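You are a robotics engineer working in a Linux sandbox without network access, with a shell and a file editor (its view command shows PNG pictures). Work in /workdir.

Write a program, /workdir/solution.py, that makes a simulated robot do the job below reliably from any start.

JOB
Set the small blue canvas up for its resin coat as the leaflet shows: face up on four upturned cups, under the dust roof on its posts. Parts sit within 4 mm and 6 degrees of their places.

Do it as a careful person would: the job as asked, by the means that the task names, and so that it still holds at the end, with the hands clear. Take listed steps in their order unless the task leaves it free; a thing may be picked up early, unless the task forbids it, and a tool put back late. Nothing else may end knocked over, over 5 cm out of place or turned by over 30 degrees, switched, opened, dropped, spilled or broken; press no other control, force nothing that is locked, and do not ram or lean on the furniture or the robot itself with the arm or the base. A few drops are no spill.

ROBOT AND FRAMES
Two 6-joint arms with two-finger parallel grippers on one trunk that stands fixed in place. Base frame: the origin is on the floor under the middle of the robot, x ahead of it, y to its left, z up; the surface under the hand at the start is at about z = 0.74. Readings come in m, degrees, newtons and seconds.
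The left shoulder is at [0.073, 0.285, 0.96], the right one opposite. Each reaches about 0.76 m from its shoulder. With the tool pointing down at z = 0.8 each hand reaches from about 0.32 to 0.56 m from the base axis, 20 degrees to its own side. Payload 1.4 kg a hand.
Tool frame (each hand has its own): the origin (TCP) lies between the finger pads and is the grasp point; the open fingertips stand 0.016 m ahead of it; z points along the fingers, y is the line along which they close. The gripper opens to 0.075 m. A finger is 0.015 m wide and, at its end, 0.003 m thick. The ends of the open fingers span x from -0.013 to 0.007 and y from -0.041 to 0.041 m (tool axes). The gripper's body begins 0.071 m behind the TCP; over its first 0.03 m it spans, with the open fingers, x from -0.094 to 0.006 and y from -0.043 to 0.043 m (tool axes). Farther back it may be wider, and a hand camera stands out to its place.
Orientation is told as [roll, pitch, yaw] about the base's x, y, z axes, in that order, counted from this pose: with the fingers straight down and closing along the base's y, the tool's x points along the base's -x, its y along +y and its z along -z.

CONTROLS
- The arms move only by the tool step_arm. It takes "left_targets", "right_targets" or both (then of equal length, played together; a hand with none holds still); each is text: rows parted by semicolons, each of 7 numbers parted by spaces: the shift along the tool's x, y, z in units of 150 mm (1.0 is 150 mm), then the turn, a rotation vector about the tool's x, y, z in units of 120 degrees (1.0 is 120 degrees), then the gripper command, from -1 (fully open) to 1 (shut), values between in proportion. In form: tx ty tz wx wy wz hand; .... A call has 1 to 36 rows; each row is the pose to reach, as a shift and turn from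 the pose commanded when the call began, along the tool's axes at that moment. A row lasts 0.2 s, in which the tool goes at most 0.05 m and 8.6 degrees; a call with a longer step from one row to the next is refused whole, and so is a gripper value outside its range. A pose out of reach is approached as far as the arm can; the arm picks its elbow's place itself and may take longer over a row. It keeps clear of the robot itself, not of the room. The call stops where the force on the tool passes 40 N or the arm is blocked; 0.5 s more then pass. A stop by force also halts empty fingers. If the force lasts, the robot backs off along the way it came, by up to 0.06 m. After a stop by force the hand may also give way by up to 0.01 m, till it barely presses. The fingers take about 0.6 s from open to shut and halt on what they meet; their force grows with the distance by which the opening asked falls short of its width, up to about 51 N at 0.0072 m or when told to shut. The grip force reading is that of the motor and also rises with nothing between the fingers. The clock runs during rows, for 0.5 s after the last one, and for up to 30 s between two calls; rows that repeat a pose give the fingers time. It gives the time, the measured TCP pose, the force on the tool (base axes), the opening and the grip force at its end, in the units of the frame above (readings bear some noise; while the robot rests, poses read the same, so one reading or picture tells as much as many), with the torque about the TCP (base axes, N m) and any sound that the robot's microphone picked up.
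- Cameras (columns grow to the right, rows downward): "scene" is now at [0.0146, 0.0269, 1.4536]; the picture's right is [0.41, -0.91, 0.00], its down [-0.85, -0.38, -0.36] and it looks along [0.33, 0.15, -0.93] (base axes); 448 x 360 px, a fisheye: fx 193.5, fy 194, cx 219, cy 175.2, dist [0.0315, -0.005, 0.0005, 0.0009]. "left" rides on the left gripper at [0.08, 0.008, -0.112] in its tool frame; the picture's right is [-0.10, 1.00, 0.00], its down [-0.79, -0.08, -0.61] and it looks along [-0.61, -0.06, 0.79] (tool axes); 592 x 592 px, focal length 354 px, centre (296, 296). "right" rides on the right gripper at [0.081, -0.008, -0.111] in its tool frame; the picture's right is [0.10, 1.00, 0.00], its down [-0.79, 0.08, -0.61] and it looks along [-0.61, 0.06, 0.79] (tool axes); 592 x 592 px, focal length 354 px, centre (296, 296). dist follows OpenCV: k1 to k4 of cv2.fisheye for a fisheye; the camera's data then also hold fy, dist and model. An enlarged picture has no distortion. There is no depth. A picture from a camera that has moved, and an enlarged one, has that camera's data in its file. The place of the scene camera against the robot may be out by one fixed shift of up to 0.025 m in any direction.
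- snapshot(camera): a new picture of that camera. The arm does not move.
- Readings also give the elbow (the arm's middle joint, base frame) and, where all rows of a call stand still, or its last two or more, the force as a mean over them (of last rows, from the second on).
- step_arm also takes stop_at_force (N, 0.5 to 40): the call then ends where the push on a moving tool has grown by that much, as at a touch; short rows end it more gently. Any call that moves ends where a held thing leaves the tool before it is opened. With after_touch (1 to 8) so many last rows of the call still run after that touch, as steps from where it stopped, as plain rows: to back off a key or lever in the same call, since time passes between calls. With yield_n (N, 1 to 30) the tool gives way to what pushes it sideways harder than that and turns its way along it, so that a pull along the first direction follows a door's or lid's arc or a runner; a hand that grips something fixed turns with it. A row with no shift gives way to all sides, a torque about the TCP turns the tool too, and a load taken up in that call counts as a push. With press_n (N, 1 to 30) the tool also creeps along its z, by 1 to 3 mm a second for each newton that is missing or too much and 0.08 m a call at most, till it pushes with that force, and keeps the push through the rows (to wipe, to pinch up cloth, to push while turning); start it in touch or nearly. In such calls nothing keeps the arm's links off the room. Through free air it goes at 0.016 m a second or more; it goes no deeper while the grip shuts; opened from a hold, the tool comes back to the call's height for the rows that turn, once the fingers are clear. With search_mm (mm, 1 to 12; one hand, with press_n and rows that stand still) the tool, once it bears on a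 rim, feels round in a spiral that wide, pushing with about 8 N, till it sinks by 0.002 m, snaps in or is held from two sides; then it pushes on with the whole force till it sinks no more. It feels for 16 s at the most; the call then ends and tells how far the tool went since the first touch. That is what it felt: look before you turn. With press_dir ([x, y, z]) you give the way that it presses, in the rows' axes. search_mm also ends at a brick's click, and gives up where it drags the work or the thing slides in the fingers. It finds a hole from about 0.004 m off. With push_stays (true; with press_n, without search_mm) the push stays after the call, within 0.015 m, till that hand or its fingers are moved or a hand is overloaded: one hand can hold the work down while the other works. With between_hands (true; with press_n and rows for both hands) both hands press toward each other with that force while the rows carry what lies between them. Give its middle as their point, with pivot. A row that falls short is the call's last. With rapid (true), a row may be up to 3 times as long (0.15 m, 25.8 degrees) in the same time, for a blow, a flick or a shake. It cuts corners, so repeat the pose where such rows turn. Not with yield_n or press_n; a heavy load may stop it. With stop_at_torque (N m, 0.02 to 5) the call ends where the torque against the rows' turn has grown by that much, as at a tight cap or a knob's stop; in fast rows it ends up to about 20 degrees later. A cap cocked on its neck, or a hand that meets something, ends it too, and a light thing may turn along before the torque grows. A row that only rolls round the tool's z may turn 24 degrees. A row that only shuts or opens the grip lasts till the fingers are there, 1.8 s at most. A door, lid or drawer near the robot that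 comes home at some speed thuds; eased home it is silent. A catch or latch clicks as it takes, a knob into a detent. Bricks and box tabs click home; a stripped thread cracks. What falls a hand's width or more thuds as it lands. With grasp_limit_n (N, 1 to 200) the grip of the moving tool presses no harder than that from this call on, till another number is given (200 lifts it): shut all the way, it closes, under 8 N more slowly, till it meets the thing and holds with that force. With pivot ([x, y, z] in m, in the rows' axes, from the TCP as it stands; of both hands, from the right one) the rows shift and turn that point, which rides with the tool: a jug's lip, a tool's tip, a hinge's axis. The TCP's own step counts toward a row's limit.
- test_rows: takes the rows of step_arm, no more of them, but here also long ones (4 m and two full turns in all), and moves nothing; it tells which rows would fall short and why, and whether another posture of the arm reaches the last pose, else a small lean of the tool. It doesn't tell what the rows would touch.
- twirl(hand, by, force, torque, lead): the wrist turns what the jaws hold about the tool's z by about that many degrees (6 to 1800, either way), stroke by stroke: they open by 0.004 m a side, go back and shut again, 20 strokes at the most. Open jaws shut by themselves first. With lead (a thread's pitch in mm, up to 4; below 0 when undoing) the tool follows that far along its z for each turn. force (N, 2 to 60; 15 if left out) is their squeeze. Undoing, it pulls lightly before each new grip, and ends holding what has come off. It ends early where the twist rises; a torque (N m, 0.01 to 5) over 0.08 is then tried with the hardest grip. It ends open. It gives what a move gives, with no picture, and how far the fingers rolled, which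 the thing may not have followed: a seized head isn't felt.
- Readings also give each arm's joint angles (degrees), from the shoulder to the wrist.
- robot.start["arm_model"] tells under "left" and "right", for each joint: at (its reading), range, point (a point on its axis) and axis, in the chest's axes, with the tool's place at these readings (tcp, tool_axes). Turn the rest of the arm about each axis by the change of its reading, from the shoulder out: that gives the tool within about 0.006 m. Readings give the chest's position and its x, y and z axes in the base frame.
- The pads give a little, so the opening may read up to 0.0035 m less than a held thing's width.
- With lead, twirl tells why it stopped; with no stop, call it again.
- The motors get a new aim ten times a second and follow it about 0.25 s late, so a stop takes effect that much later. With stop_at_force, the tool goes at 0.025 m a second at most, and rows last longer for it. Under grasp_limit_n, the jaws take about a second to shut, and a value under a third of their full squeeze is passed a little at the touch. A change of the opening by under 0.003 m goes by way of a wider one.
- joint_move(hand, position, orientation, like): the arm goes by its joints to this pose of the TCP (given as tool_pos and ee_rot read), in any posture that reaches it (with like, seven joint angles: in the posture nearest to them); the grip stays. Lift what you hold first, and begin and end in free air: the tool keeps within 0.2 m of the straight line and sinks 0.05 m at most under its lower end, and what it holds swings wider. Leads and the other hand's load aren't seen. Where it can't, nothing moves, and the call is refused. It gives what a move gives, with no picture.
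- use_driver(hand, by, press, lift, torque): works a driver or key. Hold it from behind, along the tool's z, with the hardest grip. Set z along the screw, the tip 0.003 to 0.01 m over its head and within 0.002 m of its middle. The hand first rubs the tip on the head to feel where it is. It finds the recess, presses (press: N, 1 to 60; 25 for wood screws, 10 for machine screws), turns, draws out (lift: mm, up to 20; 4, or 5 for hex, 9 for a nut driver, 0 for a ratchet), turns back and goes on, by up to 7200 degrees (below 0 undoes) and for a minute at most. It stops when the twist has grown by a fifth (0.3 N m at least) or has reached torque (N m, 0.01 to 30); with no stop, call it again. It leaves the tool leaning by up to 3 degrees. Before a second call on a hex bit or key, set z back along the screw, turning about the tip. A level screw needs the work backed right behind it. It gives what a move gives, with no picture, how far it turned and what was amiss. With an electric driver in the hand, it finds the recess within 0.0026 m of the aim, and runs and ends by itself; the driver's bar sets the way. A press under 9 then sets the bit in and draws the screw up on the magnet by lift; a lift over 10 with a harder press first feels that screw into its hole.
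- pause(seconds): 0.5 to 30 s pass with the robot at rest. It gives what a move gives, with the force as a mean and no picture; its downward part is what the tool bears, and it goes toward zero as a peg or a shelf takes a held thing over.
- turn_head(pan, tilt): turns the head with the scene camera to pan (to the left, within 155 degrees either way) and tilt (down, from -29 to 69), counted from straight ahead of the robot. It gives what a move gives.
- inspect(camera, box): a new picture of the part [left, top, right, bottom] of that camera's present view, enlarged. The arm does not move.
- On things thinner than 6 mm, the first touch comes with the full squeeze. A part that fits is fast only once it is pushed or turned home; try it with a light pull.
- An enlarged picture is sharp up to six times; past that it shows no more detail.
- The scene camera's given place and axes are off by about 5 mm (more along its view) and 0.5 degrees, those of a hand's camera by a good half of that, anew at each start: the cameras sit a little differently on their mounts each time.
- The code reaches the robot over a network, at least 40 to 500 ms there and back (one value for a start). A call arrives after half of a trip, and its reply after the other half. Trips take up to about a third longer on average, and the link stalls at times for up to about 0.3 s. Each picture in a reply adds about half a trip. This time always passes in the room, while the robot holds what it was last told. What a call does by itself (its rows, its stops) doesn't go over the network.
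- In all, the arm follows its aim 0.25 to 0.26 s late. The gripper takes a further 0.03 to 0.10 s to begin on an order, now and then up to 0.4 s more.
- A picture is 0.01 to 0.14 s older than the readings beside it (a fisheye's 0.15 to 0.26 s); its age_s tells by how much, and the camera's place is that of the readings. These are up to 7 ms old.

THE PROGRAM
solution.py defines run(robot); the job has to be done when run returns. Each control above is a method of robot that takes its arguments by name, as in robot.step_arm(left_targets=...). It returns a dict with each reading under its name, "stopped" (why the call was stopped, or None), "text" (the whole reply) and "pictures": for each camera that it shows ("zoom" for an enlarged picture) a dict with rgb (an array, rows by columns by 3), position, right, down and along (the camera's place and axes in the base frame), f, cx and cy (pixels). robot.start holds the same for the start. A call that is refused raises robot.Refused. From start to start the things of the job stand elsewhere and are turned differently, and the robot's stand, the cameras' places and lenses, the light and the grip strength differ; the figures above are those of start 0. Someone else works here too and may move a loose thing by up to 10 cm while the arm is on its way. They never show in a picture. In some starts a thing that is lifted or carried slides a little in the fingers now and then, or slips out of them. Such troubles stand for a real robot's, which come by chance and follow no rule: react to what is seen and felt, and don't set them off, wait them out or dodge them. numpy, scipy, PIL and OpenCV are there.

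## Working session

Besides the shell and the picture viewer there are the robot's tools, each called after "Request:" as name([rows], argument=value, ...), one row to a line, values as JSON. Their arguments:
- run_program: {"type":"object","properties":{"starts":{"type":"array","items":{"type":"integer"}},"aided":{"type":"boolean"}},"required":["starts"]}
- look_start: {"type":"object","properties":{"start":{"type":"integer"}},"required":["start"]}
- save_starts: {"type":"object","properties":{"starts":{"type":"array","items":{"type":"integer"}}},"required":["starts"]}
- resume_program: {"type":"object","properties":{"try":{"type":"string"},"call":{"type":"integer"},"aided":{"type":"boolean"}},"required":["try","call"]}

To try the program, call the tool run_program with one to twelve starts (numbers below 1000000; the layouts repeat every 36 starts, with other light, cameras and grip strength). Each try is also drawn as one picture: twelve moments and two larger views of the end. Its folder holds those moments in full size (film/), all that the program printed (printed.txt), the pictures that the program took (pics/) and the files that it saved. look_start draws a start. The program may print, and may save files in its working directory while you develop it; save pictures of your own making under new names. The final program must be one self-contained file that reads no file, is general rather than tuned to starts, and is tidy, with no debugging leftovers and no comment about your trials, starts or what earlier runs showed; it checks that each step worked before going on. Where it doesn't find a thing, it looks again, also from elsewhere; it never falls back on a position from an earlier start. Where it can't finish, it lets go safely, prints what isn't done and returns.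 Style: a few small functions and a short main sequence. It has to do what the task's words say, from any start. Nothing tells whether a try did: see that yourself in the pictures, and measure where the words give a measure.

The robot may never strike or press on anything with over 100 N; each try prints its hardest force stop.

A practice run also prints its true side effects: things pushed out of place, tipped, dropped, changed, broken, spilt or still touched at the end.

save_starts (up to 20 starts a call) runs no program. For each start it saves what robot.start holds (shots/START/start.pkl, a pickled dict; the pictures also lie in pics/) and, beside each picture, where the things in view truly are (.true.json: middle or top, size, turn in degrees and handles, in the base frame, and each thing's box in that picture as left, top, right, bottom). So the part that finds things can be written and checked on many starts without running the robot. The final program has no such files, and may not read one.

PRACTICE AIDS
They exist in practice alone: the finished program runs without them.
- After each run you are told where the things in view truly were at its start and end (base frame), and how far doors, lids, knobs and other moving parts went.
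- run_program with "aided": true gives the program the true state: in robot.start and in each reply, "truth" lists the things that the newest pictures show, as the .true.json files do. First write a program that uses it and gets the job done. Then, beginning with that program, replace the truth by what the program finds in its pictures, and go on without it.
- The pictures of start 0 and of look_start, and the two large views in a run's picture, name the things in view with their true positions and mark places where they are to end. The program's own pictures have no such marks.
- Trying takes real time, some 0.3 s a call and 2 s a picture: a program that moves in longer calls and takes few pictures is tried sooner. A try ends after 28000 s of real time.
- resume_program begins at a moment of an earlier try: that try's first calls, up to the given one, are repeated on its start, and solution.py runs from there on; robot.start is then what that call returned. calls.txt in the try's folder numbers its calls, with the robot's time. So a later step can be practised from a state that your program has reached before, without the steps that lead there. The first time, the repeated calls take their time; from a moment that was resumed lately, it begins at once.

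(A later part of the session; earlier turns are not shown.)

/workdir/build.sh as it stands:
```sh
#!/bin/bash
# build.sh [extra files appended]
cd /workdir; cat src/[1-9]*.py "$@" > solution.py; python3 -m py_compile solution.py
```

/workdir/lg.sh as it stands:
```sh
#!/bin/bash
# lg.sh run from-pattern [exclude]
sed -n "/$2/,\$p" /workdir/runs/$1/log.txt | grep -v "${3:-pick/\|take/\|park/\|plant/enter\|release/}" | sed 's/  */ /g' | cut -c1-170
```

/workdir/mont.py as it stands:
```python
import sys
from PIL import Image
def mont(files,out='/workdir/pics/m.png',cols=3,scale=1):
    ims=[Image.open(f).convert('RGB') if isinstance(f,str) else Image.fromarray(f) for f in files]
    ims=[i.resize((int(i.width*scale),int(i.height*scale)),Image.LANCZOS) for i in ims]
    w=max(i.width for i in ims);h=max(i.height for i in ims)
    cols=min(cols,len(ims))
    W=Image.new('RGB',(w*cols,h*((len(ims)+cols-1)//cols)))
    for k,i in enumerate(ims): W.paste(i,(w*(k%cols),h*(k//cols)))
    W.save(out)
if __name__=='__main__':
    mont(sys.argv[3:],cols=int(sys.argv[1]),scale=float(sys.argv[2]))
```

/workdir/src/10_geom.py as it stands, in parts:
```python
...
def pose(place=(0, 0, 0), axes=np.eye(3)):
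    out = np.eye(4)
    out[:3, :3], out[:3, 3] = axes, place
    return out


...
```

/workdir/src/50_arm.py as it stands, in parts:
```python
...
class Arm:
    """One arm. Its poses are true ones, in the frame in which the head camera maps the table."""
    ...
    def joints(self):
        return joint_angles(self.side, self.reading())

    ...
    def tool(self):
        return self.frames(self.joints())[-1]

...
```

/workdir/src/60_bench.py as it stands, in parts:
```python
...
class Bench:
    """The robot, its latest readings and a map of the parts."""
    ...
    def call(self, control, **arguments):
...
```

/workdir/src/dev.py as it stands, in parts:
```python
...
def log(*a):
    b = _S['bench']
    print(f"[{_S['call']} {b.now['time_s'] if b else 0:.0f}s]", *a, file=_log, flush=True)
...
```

```bash
cd /workdir; ./lg.sh 024_start0 '== post' | grep -v "update\|fit.*refit" | head -150
```

```text
[176 356s] == post [ 393.3 -379.6 744. ] yaw -0.0 lean 0.0 -> [477.3 116.6 744. ] yaw 91.1 lean 0.0
[177 369s] pick_from_above/travel r n14 [ 342.3 -371.7 877.8] lag [ 0.2 -2.9 6. ] q [-17 -16 148 2 4 -3] w 36.1 g 0.1 F [2.0, -0.6, 3.1]
[178 369s] fit115 pick_from_above/register post sh 0.89 n 47 [ 395.4 -383.2 741. ] yaw -0.0 lean 0.5 d [ 2.1 -3.6 -3. ] T [410, -383, 804] -90.0 0 E [ 1.1 -3.6 -3. ]
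[179 373s] pick_from_above/glide r n14 [ 365.6 -373. 839.4] lag [-1.6 1.1 -1.7] q [-16 -1 148 -11 3 -3] w 36.1 g 0.0 F [-1.8, 0.1, -0.4]
[180 373s] fit116 pick_from_above/register post sh 0.85 n 45 [ 396.3 -379.9 746.1] yaw 0.1 lean 0.4 d [ 3. -0.2 2.1] T [410, -383, 804] -90.0 0 E [ 1.6 -0.5 2.1]
[181 377s] pick_from_above/glide r n18 [ 384. -378.3 815.9] lag [-2. -0.2 -2.3] q [-16 8 145 -17 2 -3] w 36.1 g 0.1 F [-1.1, -0.3, 1.1]
[184 389s] align/travel r n18 [470.5 109.2 879.5] lag [-0.3 -0.5 8.1] q [45 44 71 20 0 -8] w 10.5 g 51.0 F [-0.4, -1.5, 0.5]
[185 389s] fit117 feel/register tray sh 0.86 n 38 [395.7 12.3 742.8] yaw 91.1 lean 0.3 d [1.3 2.4 2.8] T [410, 6, 753] -89.0 0 E [1.3 2.4 2.8]
[185 389s] fit118 align/feel post sh 0.86 n 32 [474.8 112.6 800.2] yaw 55.1 lean 1.5 d [-1. -2.1 -4.2] T [487, 105, 865] -35.0 1 E [ 4.7 4.7 -4.8]
[186 389s] fit119 align/feel tray sh 0.98 n 89 [394.4 10.1 740. ] yaw 91.0 lean 0.0 d [-0. 0.1 0. ] T [410, 6, 753] -89.0 0 E [-0. 0.1 0. ]
[186 389s] fit120 align/feel post sh 0.61 n 14 [473.9 111.3 801.9] yaw 55.1 lean 0.6 d [-1. -1.3 1.7] T [487, 105, 865] -35.0 1 E [ 3.1 2.5 -3.1]
[187 395s] align/glide r n21 [474. 114. 846.6] lag [-0.4 -0.2 -2.2] q [45 48 72 16 -1 -8] w 10.5 g 51.3 F [-1.9, -2.0, -2.1]
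[188 395s] fit121 feel/register tray sh 0.96 n 23 [394.4 10.2 740.4] yaw 91.0 lean 0.1 d [0. 0.3 0.4] T [410, 6, 753] -89.0 0 E [0.1 0.3 0.4]
[188 395s] fit122 align/feel post sh 0.75 n 24 [481.7 121.2 772.6] yaw 55.2 lean 2.9 d [3.3 3.4 0.7] T [491, 112, 834] -35.0 0 E [ 3.9 3.6 -1.5]
[189 395s] fit123 align/feel tray sh 0.86 n 68 [394.4 10.1 740. ] yaw 91.0 lean 0.0 d [0. 0.2 0. ] T [410, 6, 753] -89.0 0 E [0. 0.2 0. ]
[189 395s] fit124 align/feel post sh 0.30 n 6 [479.9 118.9 774.7] yaw 55.1 lean 2.2 d [-1.8 -2.4 2.1] T [491, 112, 834] -35.0 0 E [2.5 1.8 0.7]
[189 395s] miss [2.6 2.8 0. ] h 8.1 lead [0. 0. 0.]
[190 400s] align/glide r n20 [472.5 112.2 845.6] lag [-1.5 -0.9 -4.1] q [45 50 66 22 0 -8] w 10.5 g 50.6 F [-0.1, 0.5, -0.4]
[191 400s] fit125 feel/register tray sh 0.89 n 25 [395.7 9.1 740.2] yaw 91.0 lean 0.0 d [ 1.3 -0.9 0.2] T [410, 6, 753] -89.0 0 E [ 1.3 -0.9 0.2]
[191 400s] fit126 align/feel post sh 0.79 n 23 [474.1 116. 770. ] yaw 55.3 lean 2.5 d [-1.6 -2. -1.2] T [488, 111, 833] -35.0 4 E [ 3.5 3.1 -3. ]
[192 400s] fit127 align/feel tray sh 0.87 n 53 [394.2 10.1 740. ] yaw 91.1 lean 0.0 d [-0.2 0.2 0. ] T [410, 6, 753] -89.0 0 E [-0.2 0.2 0. ]
[192 400s] fit128 align/feel post sh 0.65 n 17 [472.8 114.8 771. ] yaw 55.3 lean 3.1 d [-1.3 -1.3 1. ] T [488, 111, 833] -35.0 4 E [ 2.6 2.2 -2. ]
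[192 400s] miss [-6.1 -3.3 0. ] h 6.5 lead [-0.5 -0.6 1.1]
[193 405s] align/glide r n19 [475.4 114.9 850.7] lag [-1.7 -0.3 -1.1] q [45 49 69 18 0 -8] w 10.5 g 50.9 F [-0.1, -0.1, 0.2]
[194 405s] fit129 feel/register tray sh 0.88 n 30 [394.5 10.7 739.7] yaw 91.2 lean 0.1 d [ 0.1 0.8 -0.3] T [410, 6, 753] -89.0 0 E [ 0.1 0.8 -0.3]
[194 405s] fit130 align/feel post sh 0.92 n 34 [480.2 118.3 775.2] yaw 55.1 lean 0.5 d [ 0.6 0.1 -1.7] T [493, 113, 839] -35.0 1 E [ 2.7 1.9 -3.8]
[195 405s] fit131 align/feel tray sh 0.96 n 76 [394.4 10.1 740. ] yaw 91.0 lean 0.0 d [0. 0.2 0. ] T [410, 6, 753] -89.0 0 E [0. 0.2 0. ]
[195 405s] fit132 align/feel post sh 0.86 n 19 [478.7 116.5 777.3] yaw 55.1 lean 0.6 d [-1.5 -1.9 2.1] T [493, 113, 839] -35.0 1 E [ 1.3 0.2 -1.7]
[195 405s] miss [-1.5 -3. 0. ] h 12.8 lead [1.8 0.9 3.2]
[196 411s] align/glide r n19 [477.3 115.8 846.3] lag [-1.1 -0.9 -3.5] q [45 50 68 18 0 -8] w 10.5 g 51.1 F [5.1, 4.4, 0.5]
[197 411s] fit133 feel/register tray sh 0.96 n 25 [393.5 11.2 740.4] yaw 91.2 lean 0.0 d [-0.9 1.2 0.4] T [410, 6, 753] -89.0 0 E [-0.9 1.2 0.4]
[197 411s] fit134 align/feel post sh 0.81 n 25 [482.9 119.7 771.7] yaw 54.9 lean 1.0 d [ 2.1 2.3 -0.4] T [496, 113, 833] -35.0 2 E [ 1.8 2.1 -1.3]
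[198 411s] fit135 align/feel tray sh 0.90 n 72 [394.3 10.1 740. ] yaw 91.0 lean 0.0 d [-0.1 0.2 0. ] T [410, 6, 753] -89.0 0 E [-0.1 0.2 0. ]
[198 411s] fit136 align/feel post sh 1.00 n 23 [480.4 116.8 773. ] yaw 54.9 lean 0.3 d [-2.5 -2.9 1.3] T [496, 113, 833] -35.0 2 E [0.2 0.2 0. ]
[198 411s] miss [ 1.1 -1.6 0. ] h 8.5 lead [1.9 1.4 1.5]
[199 416s] align/glide r n19 [476.8 116.8 844. ] lag [-2.3 -1.4 -5.8] q [45 51 67 19 1 -8] w 10.5 g 51.3 F [-0.1, 0.3, -0.4]
[200 416s] fit137 feel/register tray sh 0.92 n 24 [395.3 9.4 739.6] yaw 91.1 lean 0.1 d [ 0.9 -0.5 -0.4] T [410, 6, 753] -89.0 0 E [ 0.9 -0.5 -0.4]
[200 416s] fit138 align/feel post sh 0.90 n 28 [477.6 120. 770.8] yaw 55.2 lean 0.8 d [ 0.2 0.5 -0.8] T [493, 117, 832] -34.0 2 E [ 1.1 -0.7 -1.2]
[201 416s] fit139 align/feel tray sh 0.91 n 68 [394.4 10.1 740. ] yaw 91.1 lean 0.0 d [0. 0.2 0. ] T [410, 6, 753] -89.0 0 E [0. 0.2 0. ]
[201 416s] fit140 align/feel post sh 1.00 n 25 [477.7 120. 771. ] yaw 55.2 lean 0.7 d [0.1 0. 0.2] T [493, 117, 832] -34.0 2 E [ 0.4 -1.7 -1. ]
[201 416s] miss [-1.1 1.9 0. ] h 6.5 lead [1.7 2.1 2.4]
[202 421s] align/glide r n19 [479.1 118.9 852.4] lag [-1.3 -0. -0.1] q [45 52 63 22 0 -8] w 10.5 g 51.2 F [-2.6, -2.1, -1.1]
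[203 421s] fit141 feel/register tray sh 0.84 n 37 [394.1 9.2 740. ] yaw 91.0 lean 0.1 d [-0.3 -0.7 0. ] T [410, 6, 753] -89.0 0 E [-0.3 -0.7 0. ]
[203 421s] fit142 align/feel post sh 0.94 n 34 [480.8 121.8 778.8] yaw 55.3 lean 1.2 d [-0. 0.3 -0.1] T [496, 119, 840] -34.0 2 E [ 1.3 -0.3 -1.3]
[204 421s] fit143 align/feel tray sh 0.96 n 82 [394.3 10.1 740. ] yaw 91.0 lean 0.0 d [-0. 0.1 0. ] T [410, 6, 753] -89.0 0 E [-0. 0.1 0. ]
[204 421s] fit144 align/feel post sh 0.96 n 26 [480.1 121. 779.9] yaw 55.3 lean 0.4 d [-0.6 -0.8 1.1] T [496, 119, 840] -34.0 2 E [-0.3 -2.4 -0.1]
[204 421s] miss [-0.6 1.1 0. ] h 15.4 lead [2.6 2. 4.5]
[205 427s] align/glide r n19 [478.3 117.8 841.4] lag [-2.3 -1.4 -7. ] q [45 53 63 23 0 -8] w 10.5 g 50.4 F [0.7, -1.1, -1.0]
[206 427s] fit145 feel/register tray sh 0.96 n 24 [394.2 10.6 740.3] yaw 91.2 lean 0.0 d [-0.2 0.6 0.3] T [410, 6, 753] -89.0 0 E [-0.2 0.6 0.3]
[206 427s] fit146 align/feel post sh 0.85 n 23 [479.5 117.8 767.1] yaw 54.9 lean 0.5 d [ 0.7 0.8 -1.4] T [496, 116, 828] -35.0 3 E [-0.3 -1.9 -0.9]
[207 427s] fit147 align/feel tray sh 0.89 n 66 [394.4 10.1 740. ] yaw 91.0 lean 0.0 d [-0. 0.2 0. ] T [410, 6, 753] -89.0 0 E [-0. 0.2 0. ]
[207 427s] fit148 align/feel post sh 0.89 n 25 [479.4 117.4 767.7] yaw 54.9 lean 0.2 d [-0.1 -0.4 0.7] T [496, 116, 828] -35.0 3 E [-0.7 -2.6 -0.3]
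[207 427s] miss [1.4 0.1 0. ] h 3.2 lead [2. 1. 1.3]
[208 432s] align/glide r n19 [478.3 118.5 848.2] lag [-3.1 -1.9 -4.9] q [45 53 61 25 0 -8] w 10.5 g 51.0 F [-2.1, -1.5, -1.0]
[209 432s] fit149 feel/register tray sh 0.88 n 30 [394.6 9.4 740. ] yaw 91.1 lean 0.0 d [ 0.3 -0.5 -0. ] T [410, 6, 753] -89.0 0 E [ 0.3 -0.5 -0. ]
[209 432s] fit150 align/feel post sh 0.86 n 31 [479.3 120.5 773.6] yaw 55.2 lean 0.2 d [ 0.9 1.3 -1.4] T [495, 118, 836] -34.0 4 E [-0.1 -1.6 -2.4]
[210 432s] fit151 align/feel tray sh 0.94 n 72 [394.4 10.1 740. ] yaw 91.0 lean 0.0 d [0.1 0.2 0. ] T [410, 6, 753] -89.0 0 E [0.1 0.2 0. ]
[210 432s] fit152 align/feel post sh 1.00 n 29 [478.1 119.1 775.2] yaw 55.2 lean 0.2 d [-1.1 -1.4 1.6] T [495, 118, 836] -34.0 4 E [-1. -2.8 -0.8]
[210 432s] miss [-1.6 0.2 0. ] h 10.7 lead [2.6 1.9 5.3]
[211 438s] align/glide r n19 [481.7 121.2 852.2] lag [-0.4 0.7 -0.3] q [45 54 59 26 0 -8] w 10.5 g 51.2 F [0.9, 1.9, -0.9]
[212 438s] fit153 feel/register tray sh 0.88 n 43 [394.2 10.2 739.7] yaw 91.1 lean 0.1 d [-0.2 0.3 -0.3] T [410, 6, 753] -89.0 0 E [-0.2 0.3 -0.3]
[212 438s] fit154 align/feel post sh 0.87 n 34 [484.3 123.4 776.7] yaw 55.1 lean 1.0 d [ 2.1 2.3 -2.5] T [498, 119, 840] -34.0 4 E [ 1.1 -0.1 -3.3]
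[213 438s] fit155 align/feel tray sh 0.97 n 83 [394.3 10.1 740. ] yaw 91.1 lean 0.0 d [-0. 0.1 0. ] T [410, 6, 753] -89.0 0 E [-0. 0.1 0. ]
[213 438s] fit156 align/feel post sh 0.93 n 26 [482.3 120.9 779.6] yaw 55.2 lean 0.2 d [-2.1 -2.5 2.9] T [498, 119, 840] -34.0 4 E [-0.2 -1.9 -0.4]
[213 438s] miss [1.6 1.1 0. ] h 15.1 lead [3. 1.8 4.9]
[214 443s] align/glide r n19 [479.5 118.8 848.5] lag [-1.6 -0.8 -0.6] q [45 53 61 25 0 -8] w 10.5 g 51.0 F [-3.5, -2.5, -0.4]
[215 443s] fit157 feel/register tray sh 0.88 n 35 [394.3 9.6 739.9] yaw 91.1 lean 0.0 d [-0. -0.3 -0.1] T [410, 6, 753] -89.0 0 E [-0. -0.3 -0.1]
[215 443s] fit158 align/feel post sh 0.83 n 30 [480.4 120.1 774.5] yaw 55.2 lean 0.3 d [ 0.8 1.1 -1.4] T [496, 118, 836] -34.0 4 E [ 0.1 -2.1 -1.5]
[216 443s] fit159 align/feel tray sh 0.94 n 75 [394.4 10.1 740. ] yaw 91.0 lean 0.0 d [0. 0.2 0. ] T [410, 6, 753] -89.0 0 E [0. 0.2 0. ]
[216 443s] fit160 align/feel post sh 1.00 n 29 [479.6 119.1 775.6] yaw 55.1 lean 0.3 d [-0.8 -1. 1.1] T [496, 118, 836] -34.0 4 E [-0.4 -2.8 -0.4]
[216 443s] miss [-0.2 0.1 0. ] h 11.1 lead [1.9 0.8 1.9]
[217 445s] move/plant r n1 [479.5 119.3 848.8] lag [-1.3 -0.3 1.5] q [45 53 60 25 0 -8] w 10.5 g 50.9 F [-4.0, -2.9, -0.7]
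[217 445s] foot [ 2.3 2.7 11.2]
[218 445s] move/plant r n1 [479.6 119.6 848.7] lag [-1. 0.3 3.4] q [45 53 60 25 0 -8] w 10.5 g 50.6 F [-0.3, 0.7, -0.1]
[218 445s] foot [ 2.3 3.1 11.1]
[219 446s] move/plant r n1 [478.3 120. 847.3] lag [-2. 1. 4.1] q [45 53 60 25 0 -8] w 10.5 g 50.7 F [-7.3, -7.0, -0.6]
[219 446s] foot [0.9 3.2 9.8]
[220 447s] move/plant r n1 [479.6 118.5 847.4] lag [-0.4 -0.3 6.1] q [45 53 61 25 0 -8] w 10.5 g 51.5 F [-7.0, -6.9, -0.6]
[220 447s] foot [2.1 1.9 9.9]
[221 448s] move/plant r n1 [478.9 119.5 847.1] lag [-0.7 1.1 7.8] q [45 53 60 25 0 -8] w 10.5 g 51.0 F [-1.8, -2.6, 0.7]
[221 448s] foot [1.5 2.9 9.6]
[222 449s] move/plant r n1 [479.4 119.1 847.3] lag [ 0. 0.9 10. ] q [45 53 61 25 0 -8] w 10.5 g 50.9 F [3.0, 2.9, 2.0]
[222 449s] foot [2.1 2.5 9.7]
[223 449s] move/plant r n1 [477.8 119. 843.6] lag [-1.3 1.1 8.3] q [45 54 61 25 0 -8] w 10.5 g 50.8 F [0.2, -0.2, 0.1]
[223 449s] foot [0. 1.8 6. ]
[224 450s] move/plant r n1 [478.5 118.7 843. ] lag [-0.2 1.1 9.8] q [45 54 60 25 0 -8] w 10.5 g 51.3 F [0.0, -1.1, 2.3]
[224 450s] foot [0.8 1.6 5.5]
[225 451s] move/plant r n1 [478.7 117.8 842. ] lag [ 0.3 0.5 10.7] q [45 54 61 25 0 -8] w 10.5 g 50.5 F [-7.1, -4.5, 0.1]
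[225 451s] foot [0.8 0.6 4.4]
[226 452s] move/plant r n1 [479. 117.9 841.9] lag [ 0.9 0.9 12.7] q [45 54 61 25 0 -8] w 10.5 g 51.1 F [-1.0, -1.6, 1.4]
[226 452s] foot [1.2 0.9 4.4]
[227 452s] move/plant r n1 [478. 117.8 836.9] lag [0.2 1.2 9.6] q [45 54 61 25 0 -8] w 10.5 g 50.9 F [-6.8, -6.3, -0.1]
[227 452s] foot [-0.2 0.4 -0.7]
[228 453s] move/plant r n1 [478.1 117.8 835.8] lag [ 0.7 1.5 10.5] q [45 54 61 25 0 -8] w 10.5 g 50.9 F [-1.6, -0.4, 1.1]
[228 453s] foot [-0. 0.3 -1.7]
[228 453s] TROUBLE a post does not enter its socket
[230 458s] withdraw/glide r n12 [473.5 115.5 855.6] lag [-3.9 -0.8 -4.7] q [45 54 56 32 0 -8] w 10.5 g 51.1 F [5.1, 4.3, 0.6]
[239 465s] == post [ 98.5 -484.8 938.3] yaw -57.3 lean 33.3 -> [477.2 116.5 744. ] yaw 55.1 lean 0.0
[240 480s] align/travel r n27 [473.8 112.4 877.8] lag [-3. -4. 5.3] q [45 49 62 28 0 -8] w 10.5 g 50.9 F [-3.9, -4.4, -0.9]
[241 480s] fit166 feel/register tray sh 0.98 n 52 [396.3 13.1 742.4] yaw 91.1 lean 0.4 d [2. 3.2 2.4] T [409, 6, 753] -89.0 0 E [2. 3.2 2.4]
[241 480s] fit167 align/feel post sh 0.90 n 35 [474.2 111.7 798.8] yaw 55.2 lean 0.3 d [ 2.2 2.5 -2.8] T [489, 107, 863] -34.0 4 E [-0.5 0.7 -4.2]
[242 480s] fit168 align/feel tray sh 0.99 n 90 [393.9 9.9 740. ] yaw 91.0 lean 0.0 d [-0.4 -0. 0. ] T [409, 6, 753] -89.0 0 E [-0.4 -0. 0. ]
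[242 480s] fit169 align/feel post sh 0.71 n 22 [471.7 108.5 802.5] yaw 55.3 lean 1.1 d [-2.5 -3.2 3.7] T [489, 107, 863] -34.0 4 E [-1.9 -1.5 -0.5]
[243 485s] align/glide r n21 [477.8 118.1 848.4] lag [-1.1 -0.7 1.7] q [45 52 63 23 0 -8] w 10.5 g 51.1 F [-3.6, -2.6, -1.0]
[244 485s] fit170 feel/register tray sh 0.92 n 36 [395.1 8.7 740.3] yaw 91.0 lean 0.0 d [ 0.8 -1.1 0.3] T [409, 6, 753] -89.0 0 E [ 0.8 -1.1 0.3]
[244 485s] fit171 align/feel post sh 0.83 n 30 [477.9 120.2 774.5] yaw 55.2 lean 0.5 d [ 0.6 1.3 -1.4] T [494, 117, 836] -33.0 3 E [-1.7 -1.1 -1.5]
[245 485s] fit172 align/feel tray sh 0.97 n 75 [394.3 10.1 740. ] yaw 91.0 lean 0.0 d [-0. 0.2 0. ] T [409, 6, 753] -89.0 0 E [-0. 0.2 0. ]
[245 485s] fit173 align/feel post sh 0.96 n 27 [477.2 119.3 775.6] yaw 55.3 lean 0.8 d [-0.7 -0.9 1.1] T [494, 117, 836] -33.0 3 E [-2.6 -2.2 -0.4]
[245 485s] miss [-2.5 0.3 0. ] h 11.1 lead [0. 0. 0.]
[246 491s] align/glide r n19 [479.5 118.7 845.3] lag [-0.8 -0.7 -1.1] q [45 53 61 25 0 -8] w 10.5 g 50.9 F [2.2, 1.6, -0.5]
[247 491s] fit174 feel/register tray sh 0.94 n 32 [394.6 10.1 740.5] yaw 91.1 lean 0.0 d [0.3 0.2 0.5] T [409, 6, 753] -89.0 0 E [0.3 0.2 0.5]
[247 491s] fit175 align/feel post sh 0.79 n 30 [480.9 119.5 769.5] yaw 54.9 lean 1.2 d [ 1.9 2. -2.7] T [496, 116, 832] -34.0 4 E [-1.4 -1.1 -2.5]
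[248 491s] fit176 align/feel tray sh 0.97 n 75 [394.2 10.1 740. ] yaw 91.0 lean 0.0 d [-0.1 0.2 0. ] T [409, 6, 753] -89.0 0 E [-0.1 0.2 0. ]
[248 491s] fit177 align/feel post sh 1.00 n 30 [479.5 117.7 771.7] yaw 54.9 lean 0.7 d [-1.4 -1.8 2.2] T [496, 116, 832] -34.0 4 E [-2.5 -2.4 -0.3]
[248 491s] miss [ 0.6 -0.5 0. ] h 7.2 lead [ 0.6 -0.2 -0.7]
[249 493s] move/plant r n1 [478.3 119.3 844.4] lag [-1.4 0.3 0.5] q [45 53 61 25 0 -8] w 10.5 g 50.9 F [1.0, 1.2, 0.2]
[249 493s] foot [1.3 1.9 6.8]
[250 493s] move/plant r n1 [478.5 119.2 843.7] lag [-1. 0.5 1.8] q [45 53 61 25 0 -8] w 10.5 g 50.7 F [3.4, 2.5, 1.8]
[250 493s] foot [1.4 1.8 6.1]
[251 494s] move/plant r n1 [476.5 119.1 840.5] lag [-2.6 0.7 0.6] q [45 53 61 24 0 -8] w 10.5 g 50.8 F [-4.5, -4.1, -0.2]
[251 494s] foot [-0.8 1.6 2.9]
[252 495s] move/plant r n1 [477.2 117.4 840.1] lag [-1.7 -0.7 2.3] q [45 53 62 24 0 -8] w 10.5 g 51.5 F [-3.0, -4.3, -0.5]
[252 495s] foot [-0.1 -0.4 2.5]
[253 496s] move/plant r n1 [477.6 117.4 839.9] lag [-1. -0.4 4.1] q [45 53 61 24 0 -8] w 10.5 g 51.2 F [-2.3, -1.9, 0.9]
[253 496s] foot [ 0.2 -0.3 2.3]
[254 497s] move/plant r n1 [476.8 117.2 839.5] lag [-1.5 -0.3 5.6] q [45 53 61 25 0 -8] w 10.5 g 51.4 F [-3.4, -3.5, 0.1]
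[254 497s] foot [-0.8 -0.7 1.9]
[255 497s] move/plant r n1 [476.8 117.3 839.4] lag [-1.2 0.1 7.5] q [45 53 61 25 0 -8] w 10.5 g 50.8 F [-2.6, -3.0, -0.2]
[255 497s] foot [-0.8 -0.6 1.8]
[256 498s] move/plant r n1 [475.5 117.8 837. ] lag [-2.1 1. 7.2] q [45 54 61 25 0 -8] w 10.5 g 50.6 F [-8.3, -8.5, -0.2]
[256 498s] foot [-2.4 -0.5 -0.6]
[257 499s] move/plant r n1 [476.1 117.4 836.4] lag [-1.2 0.9 8.6] q [45 54 61 25 0 -8] w 10.5 g 50.4 F [-4.2, -3.6, 1.1]
[257 499s] foot [-1.8 -0.8 -1.2]
[258 500s] move/plant r n1 [476.3 117.4 836.6] lag [-0.6 1.2 10.8] q [45 54 61 25 0 -8] w 10.5 g 50.6 F [0.7, 0.6, 1.8]
[258 500s] foot [-1.5 -0.8 -1. ]
[259 501s] move/plant r n1 [475.6 118.1 836.5] lag [-1. 2.2 12.7] q [45 54 61 25 0 -8] w 10.5 g 50.6 F [1.7, 1.2, 1.4]
[259 501s] foot [-2.3 -0.1 -1.1]
[260 501s] move/plant r n1 [476.4 117.4 836.4] lag [ 0.1 1.9 14.6] q [45 54 61 25 0 -8] w 10.5 g 51.0 F [-1.8, -0.9, 2.7]
[260 501s] foot [-1.5 -0.8 -1.2]
[260 501s] TROUBLE a post does not enter its socket
[262 506s] withdraw/glide r n12 [473.6 115.1 852.4] lag [-2.7 -0.4 -4.3] q [45 54 56 31 0 -7] w 10.5 g 50.8 F [4.4, 4.7, 0.2]
[270 514s] == post [ 96.5 -483. 940.4] yaw -57.4 lean 32.3 -> [477.2 116.5 744. ] yaw 55.1 lean 0.0
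[271 526s] align/travel r n28 [474.7 113.9 877.8] lag [-3.1 -3.8 5.2] q [45 50 59 30 1 -8] w 10.5 g 51.2 F [-4.7, -5.6, -0.5]
[272 526s] fit182 feel/register tray sh 0.98 n 56 [396.5 13. 742.1] yaw 91.2 lean 0.3 d [2.2 3.1 2.1] T [409, 6, 753] -89.0 0 E [2.2 3.1 2.1]
[272 526s] fit183 align/feel post sh 0.92 n 35 [473.3 112.8 799.4] yaw 54.5 lean 0.8 d [ 1.8 2.5 -2.6] T [490, 109, 863] -34.0 5 E [-1.8 -1. -3.6]
[273 526s] fit184 align/feel tray sh 0.99 n 87 [393.9 9.9 740. ] yaw 91.0 lean 0.0 d [-0.4 -0. 0. ] T [409, 6, 753] -89.0 0 E [-0.4 -0. 0. ]
[273 526s] fit185 align/feel post sh 0.70 n 23 [471.6 110.6 802.1] yaw 54.6 lean 0.7 d [-1.7 -2.2 2.6] T [490, 109, 863] -34.0 5 E [-3. -2.6 -1. ]
[274 532s] align/glide r n21 [478.9 117.9 848.1] lag [-0.8 -1.6 0.6] q [45 54 58 27 0 -8] w 10.5 g 50.8 F [1.2, 0.6, -0.3]
[275 532s] fit186 feel/register tray sh 0.91 n 31 [394.5 10.1 740.4] yaw 91.0 lean 0.1 d [0.1 0.3 0.4] T [409, 6, 753] -89.0 0 E [0.2 0.2 0.4]
[275 532s] fit187 align/feel post sh 0.82 n 31 [479.6 118.5 771.7] yaw 55.3 lean 1.2 d [ 1.7 2. -2.9] T [495, 116, 835] -33.0 5 E [-1.7 -2.1 -3.3]
```

```bash
cd /workdir; python3 - <<'E'
import re
L=open('runs/024_start0/log.txt').read().splitlines()
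i0=[i for i,l in enumerate(L) if '== post' in l][0]
L=[re.sub(' +',' ',l) for l in L[i0:]]
for i,l in enumerate(L):
    if '==' in l: print(l[:140])
    if ' miss ' in l and 'move/plant' in L[i+1]:
        print(L[i-3][:170]); print(L[i-1][:170]); print(l, L[i+1].split('q')[1][:28])
    if ' foot ' in l and ' foot ' not in L[i+2]:
        print('     ', ' | '.join(L[i-2*k].split('foot')[1]+' lag'+L[i-2*k-1].split('lag')[1].split(']')[0].split()[-1] for k in (3,2,1,0) if 'foot' in L[i-2*k]), L[i+1][:40])
E
```

```text
[176 356s] == post [ 393.3 -379.6 744. ] yaw -0.0 lean 0.0 -> [477.3 116.6 744. ] yaw 91.1 lean 0.0
[215 443s] fit158 align/feel post sh 0.83 n 30 [480.4 120.1 774.5] yaw 55.2 lean 0.3 d [ 0.8 1.1 -1.4] T [496, 118, 836] -34.0 4 E [ 0.1 -2.1 -1.5]
[216 443s] fit160 align/feel post sh 1.00 n 29 [479.6 119.1 775.6] yaw 55.1 lean 0.3 d [-0.8 -1. 1.1] T [496, 118, 836] -34.0 4 E [-0.4 -2.8 -0.4]
[216 443s] miss [-0.2 0.1 0. ] h 11.1 lead [1.9 0.8 1.9]  [45 53 60 25 0 -8] w 10.5 g
       [0.8 0.6 4.4] lag10.7 |  [1.2 0.9 4.4] lag12.7 |  [-0.2 0.4 -0.7] lag9.6 |  [-0. 0.3 -1.7] lag10.5 [228 453s] TROUBLE a post does not enter
[239 465s] == post [ 98.5 -484.8 938.3] yaw -57.3 lean 33.3 -> [477.2 116.5 744. ] yaw 55.1 lean 0.0
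[247 491s] fit175 align/feel post sh 0.79 n 30 [480.9 119.5 769.5] yaw 54.9 lean 1.2 d [ 1.9 2. -2.7] T [496, 116, 832] -34.0 4 E [-1.4 -1.1 -2.5]
[248 491s] fit177 align/feel post sh 1.00 n 30 [479.5 117.7 771.7] yaw 54.9 lean 0.7 d [-1.4 -1.8 2.2] T [496, 116, 832] -34.0 4 E [-2.5 -2.4 -0.3]
[248 491s] miss [ 0.6 -0.5 0. ] h 7.2 lead [ 0.6 -0.2 -0.7]  [45 53 61 25 0 -8] w 10.5 g
       [-1.8 -0.8 -1.2] lag8.6 |  [-1.5 -0.8 -1. ] lag10.8 |  [-2.3 -0.1 -1.1] lag12.7 |  [-1.5 -0.8 -1.2] lag14.6 [260 501s] TROUBLE a post does not enter
[270 514s] == post [ 96.5 -483. 940.4] yaw -57.4 lean 32.3 -> [477.2 116.5 744. ] yaw 55.1 lean 0.0
[284 548s] fit199 align/feel post sh 0.89 n 34 [482.1 122. 774.6] yaw 55.0 lean 1.8 d [ 2.2 2.6 -3.3] T [497, 119, 839] -33.0 6 E [-1.5 -2.3 -4.4]
[285 548s] fit201 align/feel post sh 0.76 n 25 [480.3 119.6 777.6] yaw 55.0 lean 0.7 d [-1.8 -2.4 3. ] T [497, 119, 839] -33.0 6 E [-2.6 -3.8 -1.4]
[285 548s] miss [0.1 0.1 0. ] h 13.1 lead [1.4 0.6 2.2]  [45 56 54 31 0 -8] w 10.5 g
       [-2. -1.4 0. ] lag5.6 |  [-2.1 -1.8 -1.1] lag6.5 |  [-1.5 -0.9 -0.6] lag9. |  [-1.6 -0.9 -1.3] lag10.4 [297 558s] TROUBLE a post does not enter
[307 570s] == post [ 97.5 -482.9 940.4] yaw -57.5 lean 30.0 -> [477.2 116.5 744. ] yaw 55.1 lean 0.0
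[318 600s] fit219 align/feel post sh 0.95 n 36 [483. 122.2 773.2] yaw 54.9 lean 2.0 d [ 2.6 3.1 -3.8] T [497, 118, 837] -33.0 4 E [-0.8 -1.1 -3.8]
[319 600s] fit221 align/feel post sh 0.93 n 27 [480.8 119.3 776.6] yaw 54.9 lean 1.0 d [-2.2 -2.9 3.4] T [497, 118, 838] -33.0 4 E [-2.4 -3.1 -1.5]
[319 600s] miss [0.8 0.1 0. ] h 12.1 lead [2.6 0.3 2.9]  [45 53 60 25 0 -8] w 10.5 g
       [ 1.2 -0.5 3.5] lag9.5 |  [ 1.4 -0. 3.2] lag11.2 |  [ 0.2 -1.3 0.8] lag10.8 |  [-0.1 -1.5 -2. ] lag10. [331 611s] TROUBLE a post does not enter
[342 623s] == post [ 95.9 -484.2 943.4] yaw -57.6 lean 31.4 -> [474.1 115.3 744. ] yaw 55.6 lean 0.0
[350 648s] fit237 align/feel post sh 0.84 n 26 [475. 116.6 769.1] yaw 55.6 lean 0.3 d [ 0.5 0.8 -1.2] T [492, 115, 831] -31.0 4 E [-1.9 -2.2 -1.9]
[351 648s] fit239 align/feel post sh 1.00 n 29 [474.8 116. 769.9] yaw 55.6 lean 0.3 d [-0.3 -0.6 0.8] T [492, 115, 831] -31.0 4 E [-2.2 -2.7 -1.1]
[351 648s] miss [-0.6 -0.6 0. ] h 5.4 lead [1. 0.2 1. ]  [45 53 62 24 1 -7] w 10.5 g
       [-0.3 1.3 4.3] lag12.2 |  [-0.6 0.9 2.9] lag12.7 |  [-0.9 0.2 0.8] lag12.6 |  [-1.1 -0.5 -0.3] lag13.5 [363 658s] TROUBLE a post does not enter
[373 670s] == post [ 103.1 -484.9 943.1] yaw -56.8 lean 31.5 -> [474.1 115.3 744. ] yaw 55.6 lean 0.0
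[402 732s] fit281 align/feel post sh 0.76 n 26 [475.5 117.1 769.3] yaw 55.6 lean 0.2 d [ 0.4 0.8 -1.1] T [492, 116, 831] -31.0 5 E [-1.4 -2.8 -1.7]
[403 732s] fit283 align/feel post sh 0.94 n 29 [474.8 116.2 770.4] yaw 55.6 lean 0.9 d [-0.6 -0.9 1. ] T [492, 116, 831] -31.0 5 E [-1.6 -3. -0.6]
[403 732s] miss [-0.7 -0.5 0. ] h 5.9 lead [ 1.7 -0.1 -0.3]  [45 53 61 26 1 -7] w 10.5 g
       [-2. -0.2 1. ] lag9.8 |  [-2.1 -0.9 -1.3] lag9.4 |  [-1.8 -0.9 -1. ] lag11.7 |  [-2.3 -0.3 -1. ] lag13.8 [415 742s] TROUBLE a post does not enter
[425 755s] == post [ 102.3 -484.6 944.2] yaw -57.3 lean 31.6 -> [474.1 115.3 744. ] yaw 55.6 lean 0.0
[436 785s] fit301 align/feel post sh 0.75 n 24 [475.5 116.6 771.8] yaw 55.6 lean 0.3 d [ 0.3 0.4 -0.8] T [492, 115, 832] -30.0 4 E [-1.4 -2.1 -0.2]
[437 785s] fit303 align/feel post sh 1.00 n 29 [475.5 116.5 772.1] yaw 55.6 lean 0.2 d [ 0. -0.2 0.3] T [492, 115, 833] -30.0 4 E [-1.6 -2.3 -0.9]
[437 785s] miss [-0.4 -0.6 0. ] h 7.6 lead [ 1.1 -0.2 -1.7]  [45 52 63 24 1 -6] w 10.5 g
       [0.9 1. 2.7] lag11.1 |  [-0.1 0.1 -0.1] lag10.3 |  [-0.2 -0.3 -2. ] lag10.4 |  [ 0.3 -0.1 -3. ] lag11.3 [449 798s] plant/glide r n12 [473.3 117.
[463 809s] == post [ 437.6 -379.7 744. ] yaw 0.0 lean 0.0 -> [303.9 110.5 744. ] yaw 91.6 lean 0.0
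[487 870s] fit337 align/feel post sh 0.81 n 29 [305.5 114.3 774.9] yaw 67.8 lean 0.9 d [-0. -0. -0.] T [319, 109, 833] -22.0 3 E [1.8 2.3 1.9]
[488 870s] fit339 align/feel post sh 0.96 n 24 [305.4 114.3 775.1] yaw 67.7 lean 0.2 d [-0.1 -0. 0.2] T [319, 109, 833] -22.0 3 E [1.5 1.5 2.1]
[488 870s] miss [-1. -0.2 0. ] h 10.6 lead [1.8 1.2 1.5]  [59 40 78 38 1 -4] w 10.8 g
       [-0.8 0.9 3.5] lag7.5 |  [-1.1 -1. 0.6] lag6.6 |  [-0.6 -1.2 0.3] lag8.3 |  [-0.4 -1.9 -4.3] lag5.7 [500 884s] plant/glide r n14 [299.5 104.
[515 895s] == post [ 479.8 -379.5 744. ] yaw -0.0 lean 0.0 -> [479.8 -94.7 744. ] yaw 91.7 lean 0.0
[539 954s] fit375 align/feel post sh 0.94 n 34 [483.1 -94. 772.4] yaw 49.8 lean 0.5 d [-0.1 -0.2 0.2] T [499, -99, 831] -40.0 1 E [-0.8 1.8 1.4]
[540 954s] fit377 align/feel post sh 0.87 n 27 [482.8 -93.8 772.2] yaw 49.8 lean 0.5 d [-0.3 0.2 -0.2] T [499, -99, 831] -40.0 1 E [-1.4 1.4 1.2]
[540 954s] miss [-0.1 -0.6 0. ] h 7.7 lead [ 1.1 -1. -3. ]  [25 43 75 43 6 12] w 10.8 g
       [1. 1.2 2.6] lag9.5 |  [-0.9 0.5 -0.4] lag8.6 |  [-0.9 0.6 -0.7] lag10.2 |  [-2.2 -0.4 -4.8] lag8.1 [551 966s] plant/glide r n12 [474.8 -99.
[566 977s] == post [ 522.5 -379.4 744. ] yaw -0.0 lean 0.0 -> [308.7 -99.9 744. ] yaw 91.4 lean 0.0
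[584 1025s] fit405 align/feel post sh 0.95 n 36 [313.8 -96.1 773.4] yaw 49.7 lean 0.8 d [ 0.2 0.1 -0.3] T [329, -100, 831] -40.0 1 E [1. 1.5 2.4]
[585 1025s] fit407 align/feel post sh 1.00 n 25 [313.8 -95.9 773.2] yaw 49.7 lean 0.6 d [ 0. 0.2 -0.2] T [329, -100, 831] -40.0 1 E [1. 1.6 2.2]
[585 1025s] miss [0.7 0.6 0. ] h 8.7 lead [1.4 0.7 0. ]  [ 38 10 123 25 2 -1] w 10.7
       [1.4 0.9 2. ] lag10.4 |  [1.5 0.8 1.9] lag12.3 |  [1.5 0.9 1.8] lag14. |  [1.3 1.6 1.7] lag15.9 [597 1035s] TROUBLE a post does not ente
[608 1046s] == post [ 108.7 -505. 925.6] yaw -62.2 lean 13.6 -> [ 308.5 -100.1 744. ] yaw 49.5 lean 0.0
[622 1080s] fit430 align/feel post sh 0.97 n 37 [313.6 -96.4 775.1] yaw 49.9 lean 0.6 d [ 0.4 0.3 -0.3] T [329, -101, 833] -39.0 1 E [1. 2.1 2.1]
[623 1080s] fit432 align/feel post sh 1.00 n 24 [313.6 -96.3 774.9] yaw 49.9 lean 0.4 d [-0. 0.1 -0.2] T [329, -101, 833] -39.0 1 E [1. 2.1 1.9]
[623 1080s] miss [-0.2 -0.2 0. ] h 10.4 lead [1.7 0.5 0.2]  [ 38 10 123 25 2 -1] w 10.6
       [1.1 1.3 2. ] lag9.9 |  [1.3 1.1 2. ] lag11.9 |  [1.3 0.9 1.7] lag13.5 |  [1. 1.4 1.7] lag15.4 [635 1090s] TROUBLE a post does not ente
[645 1100s] == post [ 108.7 -506.4 925.2] yaw -62.3 lean 13.3 -> [ 308.5 -100.1 744. ] yaw 49.5 lean 0.0
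[659 1135s] fit454 align/feel post sh 0.97 n 37 [314.7 -96. 775.4] yaw 49.7 lean 0.5 d [ 0.1 0. -0.2] T [330, -101, 833] -38.0 2 E [0.9 2.5 2.4]
[660 1135s] fit456 align/feel post sh 0.96 n 23 [314.7 -96. 775.4] yaw 49.7 lean 0.3 d [-0.1 0.1 -0. ] T [330, -101, 833] -38.0 2 E [0.8 2.3 2.4]
[660 1135s] miss [ 0.6 -0.1 0. ] h 10.9 lead [1.5 1.2 0.4]  [ 38 10 123 25 2 -1] w 10.6
       [1.7 1.4 2.3] lag9.7 |  [1.5 1.9 2. ] lag11.3 |  [1.6 1.7 2. ] lag13.3 |  [1.9 1.4 1.9] lag15.1 [672 1146s] TROUBLE a post does not ente
[682 1156s] == post [ 109.7 -506.2 924.8] yaw -62.1 lean 13.4 -> [ 308.5 -100.1 744. ] yaw 49.5 lean 0.0
[699 1195s] fit482 align/feel post sh 0.97 n 37 [313. -95.9 775.4] yaw 49.7 lean 0.5 d [ 0.3 0.3 -0.4] T [328, -100, 833] -36.0 1 E [1.5 1.6 2.4]
[700 1195s] fit484 align/feel post sh 1.00 n 25 [312.9 -95.8 775.4] yaw 49.7 lean 0.2 d [-0.1 0.1 0. ] T [328, -100, 833] -36.0 1 E [1.3 1.3 2.4]
[700 1195s] miss [-1.1 0. 0. ] h 10.9 lead [ 1.4 1.5 -0. ]  [ 38 10 123 25 2 -1] w 10.6
       [0.6 1.8 2.4] lag10.6 |  [0.5 1.9 2.2] lag12.4 |  [0. 2.5 2.2] lag14.4 |  [-0.1 2.7 1.7] lag15.9 [712 1205s] TROUBLE a post does not ente
```

```bash
cd /workdir; grep -n "learn" runs/024_start0/log.txt | tail -3; sed -n '594,600p' runs/024_start0/calls.txt | cut -c1-200; ls runs/024_start0 | grep -v fit; cat > src/x1.py <<'E'

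np.set_printoptions(precision=1, suppress=True, linewidth=200)
def run(robot):
    b = Bench.__new__(Bench); b.robot, b.now, b.parts = robot, robot.start, []
    a = Arm.__new__(Arm); a.bench, a.side = b, 'right'; a.local = pose(); a.held = None; a.opening = 0
    a.error = np.array(ERR) / ([1] * 6 + [1000] * 3); a.aim = a.joints()
    def show(tag):
        r = robot.snapshot(camera='scene'); t = a.tool()
        p = min((x for x in r['truth'] if 'post' in x['name']), key=lambda x: norm(np.array(x['centre'][:2]) - t[:2, 3]))
        tr = [x for x in r['truth'] if 'tray' in x['name']]
        print(tag, t[:3, 3] * 1000, b.now['right_force'], b.now['time_s'], p['centre'], p['tilt'], [(x['centre'], x['yaw']) for x in tr])
    show('start')
    d = (a.tool()[:3, :3].T @ [0, 0, -1]).tolist()
    r = b.call('step_arm', right_targets='; '.join(['0 0 0 0 0 0 1'] * 10), press_n=5, search_mm=5, press_dir=d)
    print(r['text'][:600], r['stopped'])
    show('searched')
E
```

```text
23:[27 53s]   learn right err [-0.1  0.2  0.4  4.  -0.1  6.4  3.4  7.6 -0.7]
26:[29 60s]   learn right err [-0.1  0.3  0.4  3.8 -0.1  6.2  3.3  6.8 -0.8]
29:[31 63s]   learn right err [-0.3  0.1  0.7  3.7 -0.2  6.5  2.1  8.8 -1.3]
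594 1032.9 s step_arm
595 1033.7 s step_arm
596 1034.5 s step_arm
597 1035.3 s step_arm
598 1037.3 s pause
599 1040.3 s step_arm
600 1045.5 s step_arm
calls.txt
film
film.png
log.txt
pics
printed.txt
solution.py
truth0.pkl
```

```bash
cd /workdir; echo "ERR=[-0.3,0.1,0.7,3.7,-0.2,6.5,2.1,8.8,-1.3]" >> src/x1.py; ./build.sh src/x1.py
```

```text
(no output)
```

Request:
resume_program(try="024_start0", call=590, aided=true)

```text
start 0: the program ran to its end; ended at 1047 s after 3 calls; force stops 0; side effects: coat post is still touched; picture: runs/025_start0/film.png
truly, at the start (base frame, m): drip tray middle [0.41, 0.006, 0.753], turned -89.0 degrees; riser cup middle [0.324, -0.191, 0.762], turned 137.0 degrees; riser cup middle [0.315, -0.303, 0.762], turned -92.0 degrees; riser cup middle [0.263, -0.378, 0.762], turned -162.0 degrees; riser cup middle [0.342, -0.423, 0.762], turned -107.0 degrees; small blue canvas middle [0.471, -0.265, 0.784], turned -90.0 degrees; roof post middle [0.41, -0.383, 0.804], turned -90.0 degrees; roof post middle [0.454, -0.383, 0.804], turned -90.0 degrees; roof post middle [0.498, -0.383, 0.804], turned -90.0 degrees; roof post middle [0.542, -0.383, 0.804], turned -90.0 degrees; dust roof middle [0.394, 0.288, 0.766], turned 80.0 degrees; yellow t-shirt middle [0.443, -0.631, 0.766], its own corners (two of the hem, then the upper outer ends) [[0.461, -0.639, 0.741], [0.427, -0.581, 0.741], [0.405, -0.544, 0.745], [0.509, -0.704, 0.741]], the middle of its top edge [0.442, -0.516, 0.741], 24% lying open; post holder middle [0.476, -0.383, 0.753], turned -90.0 degrees; canvas block middle [0.471, -0.265, 0.757], turned -90.0 degrees; coating leaflet middle [0.657, 0.048, 0.873], turned -85.0 degrees
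truly, at the end (base frame, m): drip tray middle [0.407, 0.004, 0.753], turned -88.0 degrees; riser cup middle [0.457, -0.044, 0.766], turned 143.0 degrees; riser cup middle [0.354, 0.053, 0.766], turned -54.0 degrees; riser cup middle [0.357, -0.048, 0.766], turned -70.0 degrees; small blue canvas middle [0.431, 0.0, 0.798], turned -94.0 degrees; roof post middle [0.489, 0.111, 0.804], turned -28.0 degrees; roof post middle [0.319, 0.106, 0.804], turned -22.0 degrees; roof post middle [0.495, -0.099, 0.804], turned -40.0 degrees; roof post middle [0.326, -0.103, 0.826], turned -40.0 degrees; dust roof middle [0.394, 0.288, 0.766], turned 80.0 degrees; canvas block middle [0.474, -0.265, 0.757], turned -90.0 degrees; coating leaflet middle [0.657, 0.048, 0.873], turned -85.0 degrees; red tape gun middle [0.445, 0.539, 0.769], turned 10.0 degrees; brown carton right bottom flap middle [0.326, 0.78, 0.744], turned to -0.0 degrees (shut 90.0, open 0.0); brown carton back bottom flap middle [0.322, 0.815, 0.751], turned to 0.0 degrees (shut 90.0, open 0.0); brown carton right wall middle [0.411, 0.78, 0.744], turned to 2.0 degrees (shut 90.0, open 0.0)
truly, parts that move: brown carton back bottom flap turns from 90 (shut) to 0 (open) degrees: 0 at the start, 0 to 0 on the way, 0 at the end; brown carton right bottom flap turns from 90 (shut) to 0 (open) degrees: -0 at the start, -0 to -0 on the way, -0 at the end; brown carton right wall turns from 90 (shut) to 0 (open) degrees: 2 at the start, 2 to 2 on the way, 2 at the end
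start [310.4 -99.3 843.5] [-1.3, -0.9, 0.7] 1029.8 [0.319, 0.106, 0.804] 0 [([0.407, 0.004, 0.753], -88.0)]
time_s: 1047.3
left_tool_pos: [0.1263, 0.5414, 1.004]
left_ee_rot: [0.1, -7.8, 74.8]
left_force: [-0.4, -0.1, -0.7]
left_mean force: [-0.05, -0.01, -0.03]
left_wrist_torque: [0.01, -0.05, 0.01]
left_grip_width: 0.0751
left_finger_force: 0.0
left_joint angles: [-74.6, -2.1, 0.0, 100.4, 74.0, 90.1, 0.2]
left_elbow: [0.0603, 0.3101, 1.2243]
right_tool_pos: [0.3158, -0.0898, 0.851]
right_ee_rot: [2.3, -24.0, 37.1]
right_force: [3.7, 0.3, 6.7]
right_mean force: [-1.06, -0.71, 7.79]
right_wrist_torque: [-0.09, 0.02, 0.02]
right_grip_width: 0.0104
right_finger_force: 50.9
right_joint angles: [38.3, 8 None
searched [306.7 -99.  842.8] [3.7, 0.3, 6.7] 1047.3 [0.319, 0.106, 0.804] 0 [([0.407, 0.004, 0.753], -88.0)]
```

```bash
cd /workdir; grep "^\[58[3-9] \|^\[59[0-7] " runs/024_start0/log.txt | sed 's/  */ /g' | grep -v foot | cut -c1-150; python3 mont.py 2 1 runs/024_start0/fit405.jpg runs/024_start0/fit407.jpg runs/024_start0/fit404.jpg runs/024_start0/fit158.jpg
```

```text
[583 1025s] align/glide r n19 [311.4 -98.5 852.1] lag [-1.8 -0.9 -0.9] q [ 38 10 123 25 2 -1] w 10.7 g 51.2 F [-1.0, -0.6, -0.2]
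[584 1025s] fit404 feel/register tray sh 0.85 n 195 [391.1 7.1 740.2] yaw 91.3 lean 0.2 d [ 0.1 -0.1 0.2] T [407, 4, 753] -88.0 0 E [ 0.1 -0.2 0.2]
[584 1025s] fit405 align/feel post sh 0.95 n 36 [313.8 -96.1 773.4] yaw 49.7 lean 0.8 d [ 0.2 0.1 -0.3] T [329, -100, 831] -40.0 1 E [1. 1.5 2.4]
[585 1025s] fit406 align/feel tray sh 0.80 n 67 [392.7 6. 740. ] yaw 90.6 lean 0.0 d [ 1.7 -1.2 0. ] T [407, 4, 753] -88.0 0 E [ 1.7 -1.2 0. ]
[585 1025s] fit407 align/feel post sh 1.00 n 25 [313.8 -95.9 773.2] yaw 49.7 lean 0.6 d [ 0. 0.2 -0.2] T [329, -100, 831] -40.0 1 E [1. 1.6 2.2]
[585 1025s] miss [0.7 0.6 0. ] h 8.7 lead [1.4 0.7 0. ]
[586 1027s] move/plant r n1 [311.5 -98.2 852.1] lag [-1.2 -0.5 1. ] q [ 38 10 123 25 2 -1] w 10.7 g 51.1 F [0.6, -0.8, 0.1]
[587 1027s] move/plant r n1 [310.9 -98.8 851.3] lag [-1.3 -0.6 2.2] q [ 38 11 123 25 2 -1] w 10.7 g 51.1 F [-2.3, -1.4, 0.1]
[588 1028s] move/plant r n1 [310.7 -98.6 851.2] lag [-0.8 0. 4.1] q [ 38 11 123 25 2 -1] w 10.7 g 51.2 F [-0.7, -1.0, 1.1]
[589 1029s] move/plant r n1 [309.8 -99. 848.6] lag [-1. 0.2 3.4] q [ 38 11 123 25 2 -1] w 10.7 g 50.9 F [-1.9, -1.0, -0.2]
[590 1030s] move/plant r n1 [ 309.4 -100.1 846.6] lag [-0.8 -0.4 3.4] q [ 38 12 123 25 2 -1] w 10.7 g 50.8 F [-1.4, -1.5, 0.5]
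[591 1031s] move/plant r n1 [ 309.2 -100. 846.3] lag [-0.3 0.2 5.1] q [ 38 12 123 25 2 -1] w 10.7 g 51.4 F [-2.2, -1.2, 1.9]
[592 1031s] move/plant r n1 [309.6 -99.9 845.9] lag [0.7 0.8 6.6] q [ 38 12 122 25 2 -1] w 10.7 g 50.8 F [-5.1, -4.5, 3.1]
[593 1032s] move/plant r n1 [309. -99. 845.9] lag [0.8 2.2 8.6] q [ 38 12 122 25 2 -1] w 10.7 g 50.7 F [1.4, -0.1, 4.1]
[594 1033s] move/plant r n1 [309.6 -99.8 845.6] lag [ 2.1 1.9 10.4] q [ 38 12 122 26 2 -1] w 10.7 g 51.4 F [-3.6, -2.5, 4.5]
[595 1034s] move/plant r n1 [309.9 -99.9 845.6] lag [ 3.1 2.4 12.3] q [ 38 12 122 26 2 -1] w 10.7 g 50.7 F [-5.2, -3.4, 5.7]
[596 1034s] move/plant r n1 [310. -99.7 845.4] lag [ 3.9 3.1 14. ] q [ 38 12 122 26 2 -1] w 10.7 g 50.6 F [-1.2, -1.7, 8.0]
[597 1035s] move/plant r n1 [309.8 -98.8 845.3] lag [ 4.5 4.5 15.9] q [ 38 13 122 26 2 -1] w 10.7 g 51.0 F [-3.5, -3.2, 7.6]
[597 1035s] TROUBLE a post does not enter its socket
```

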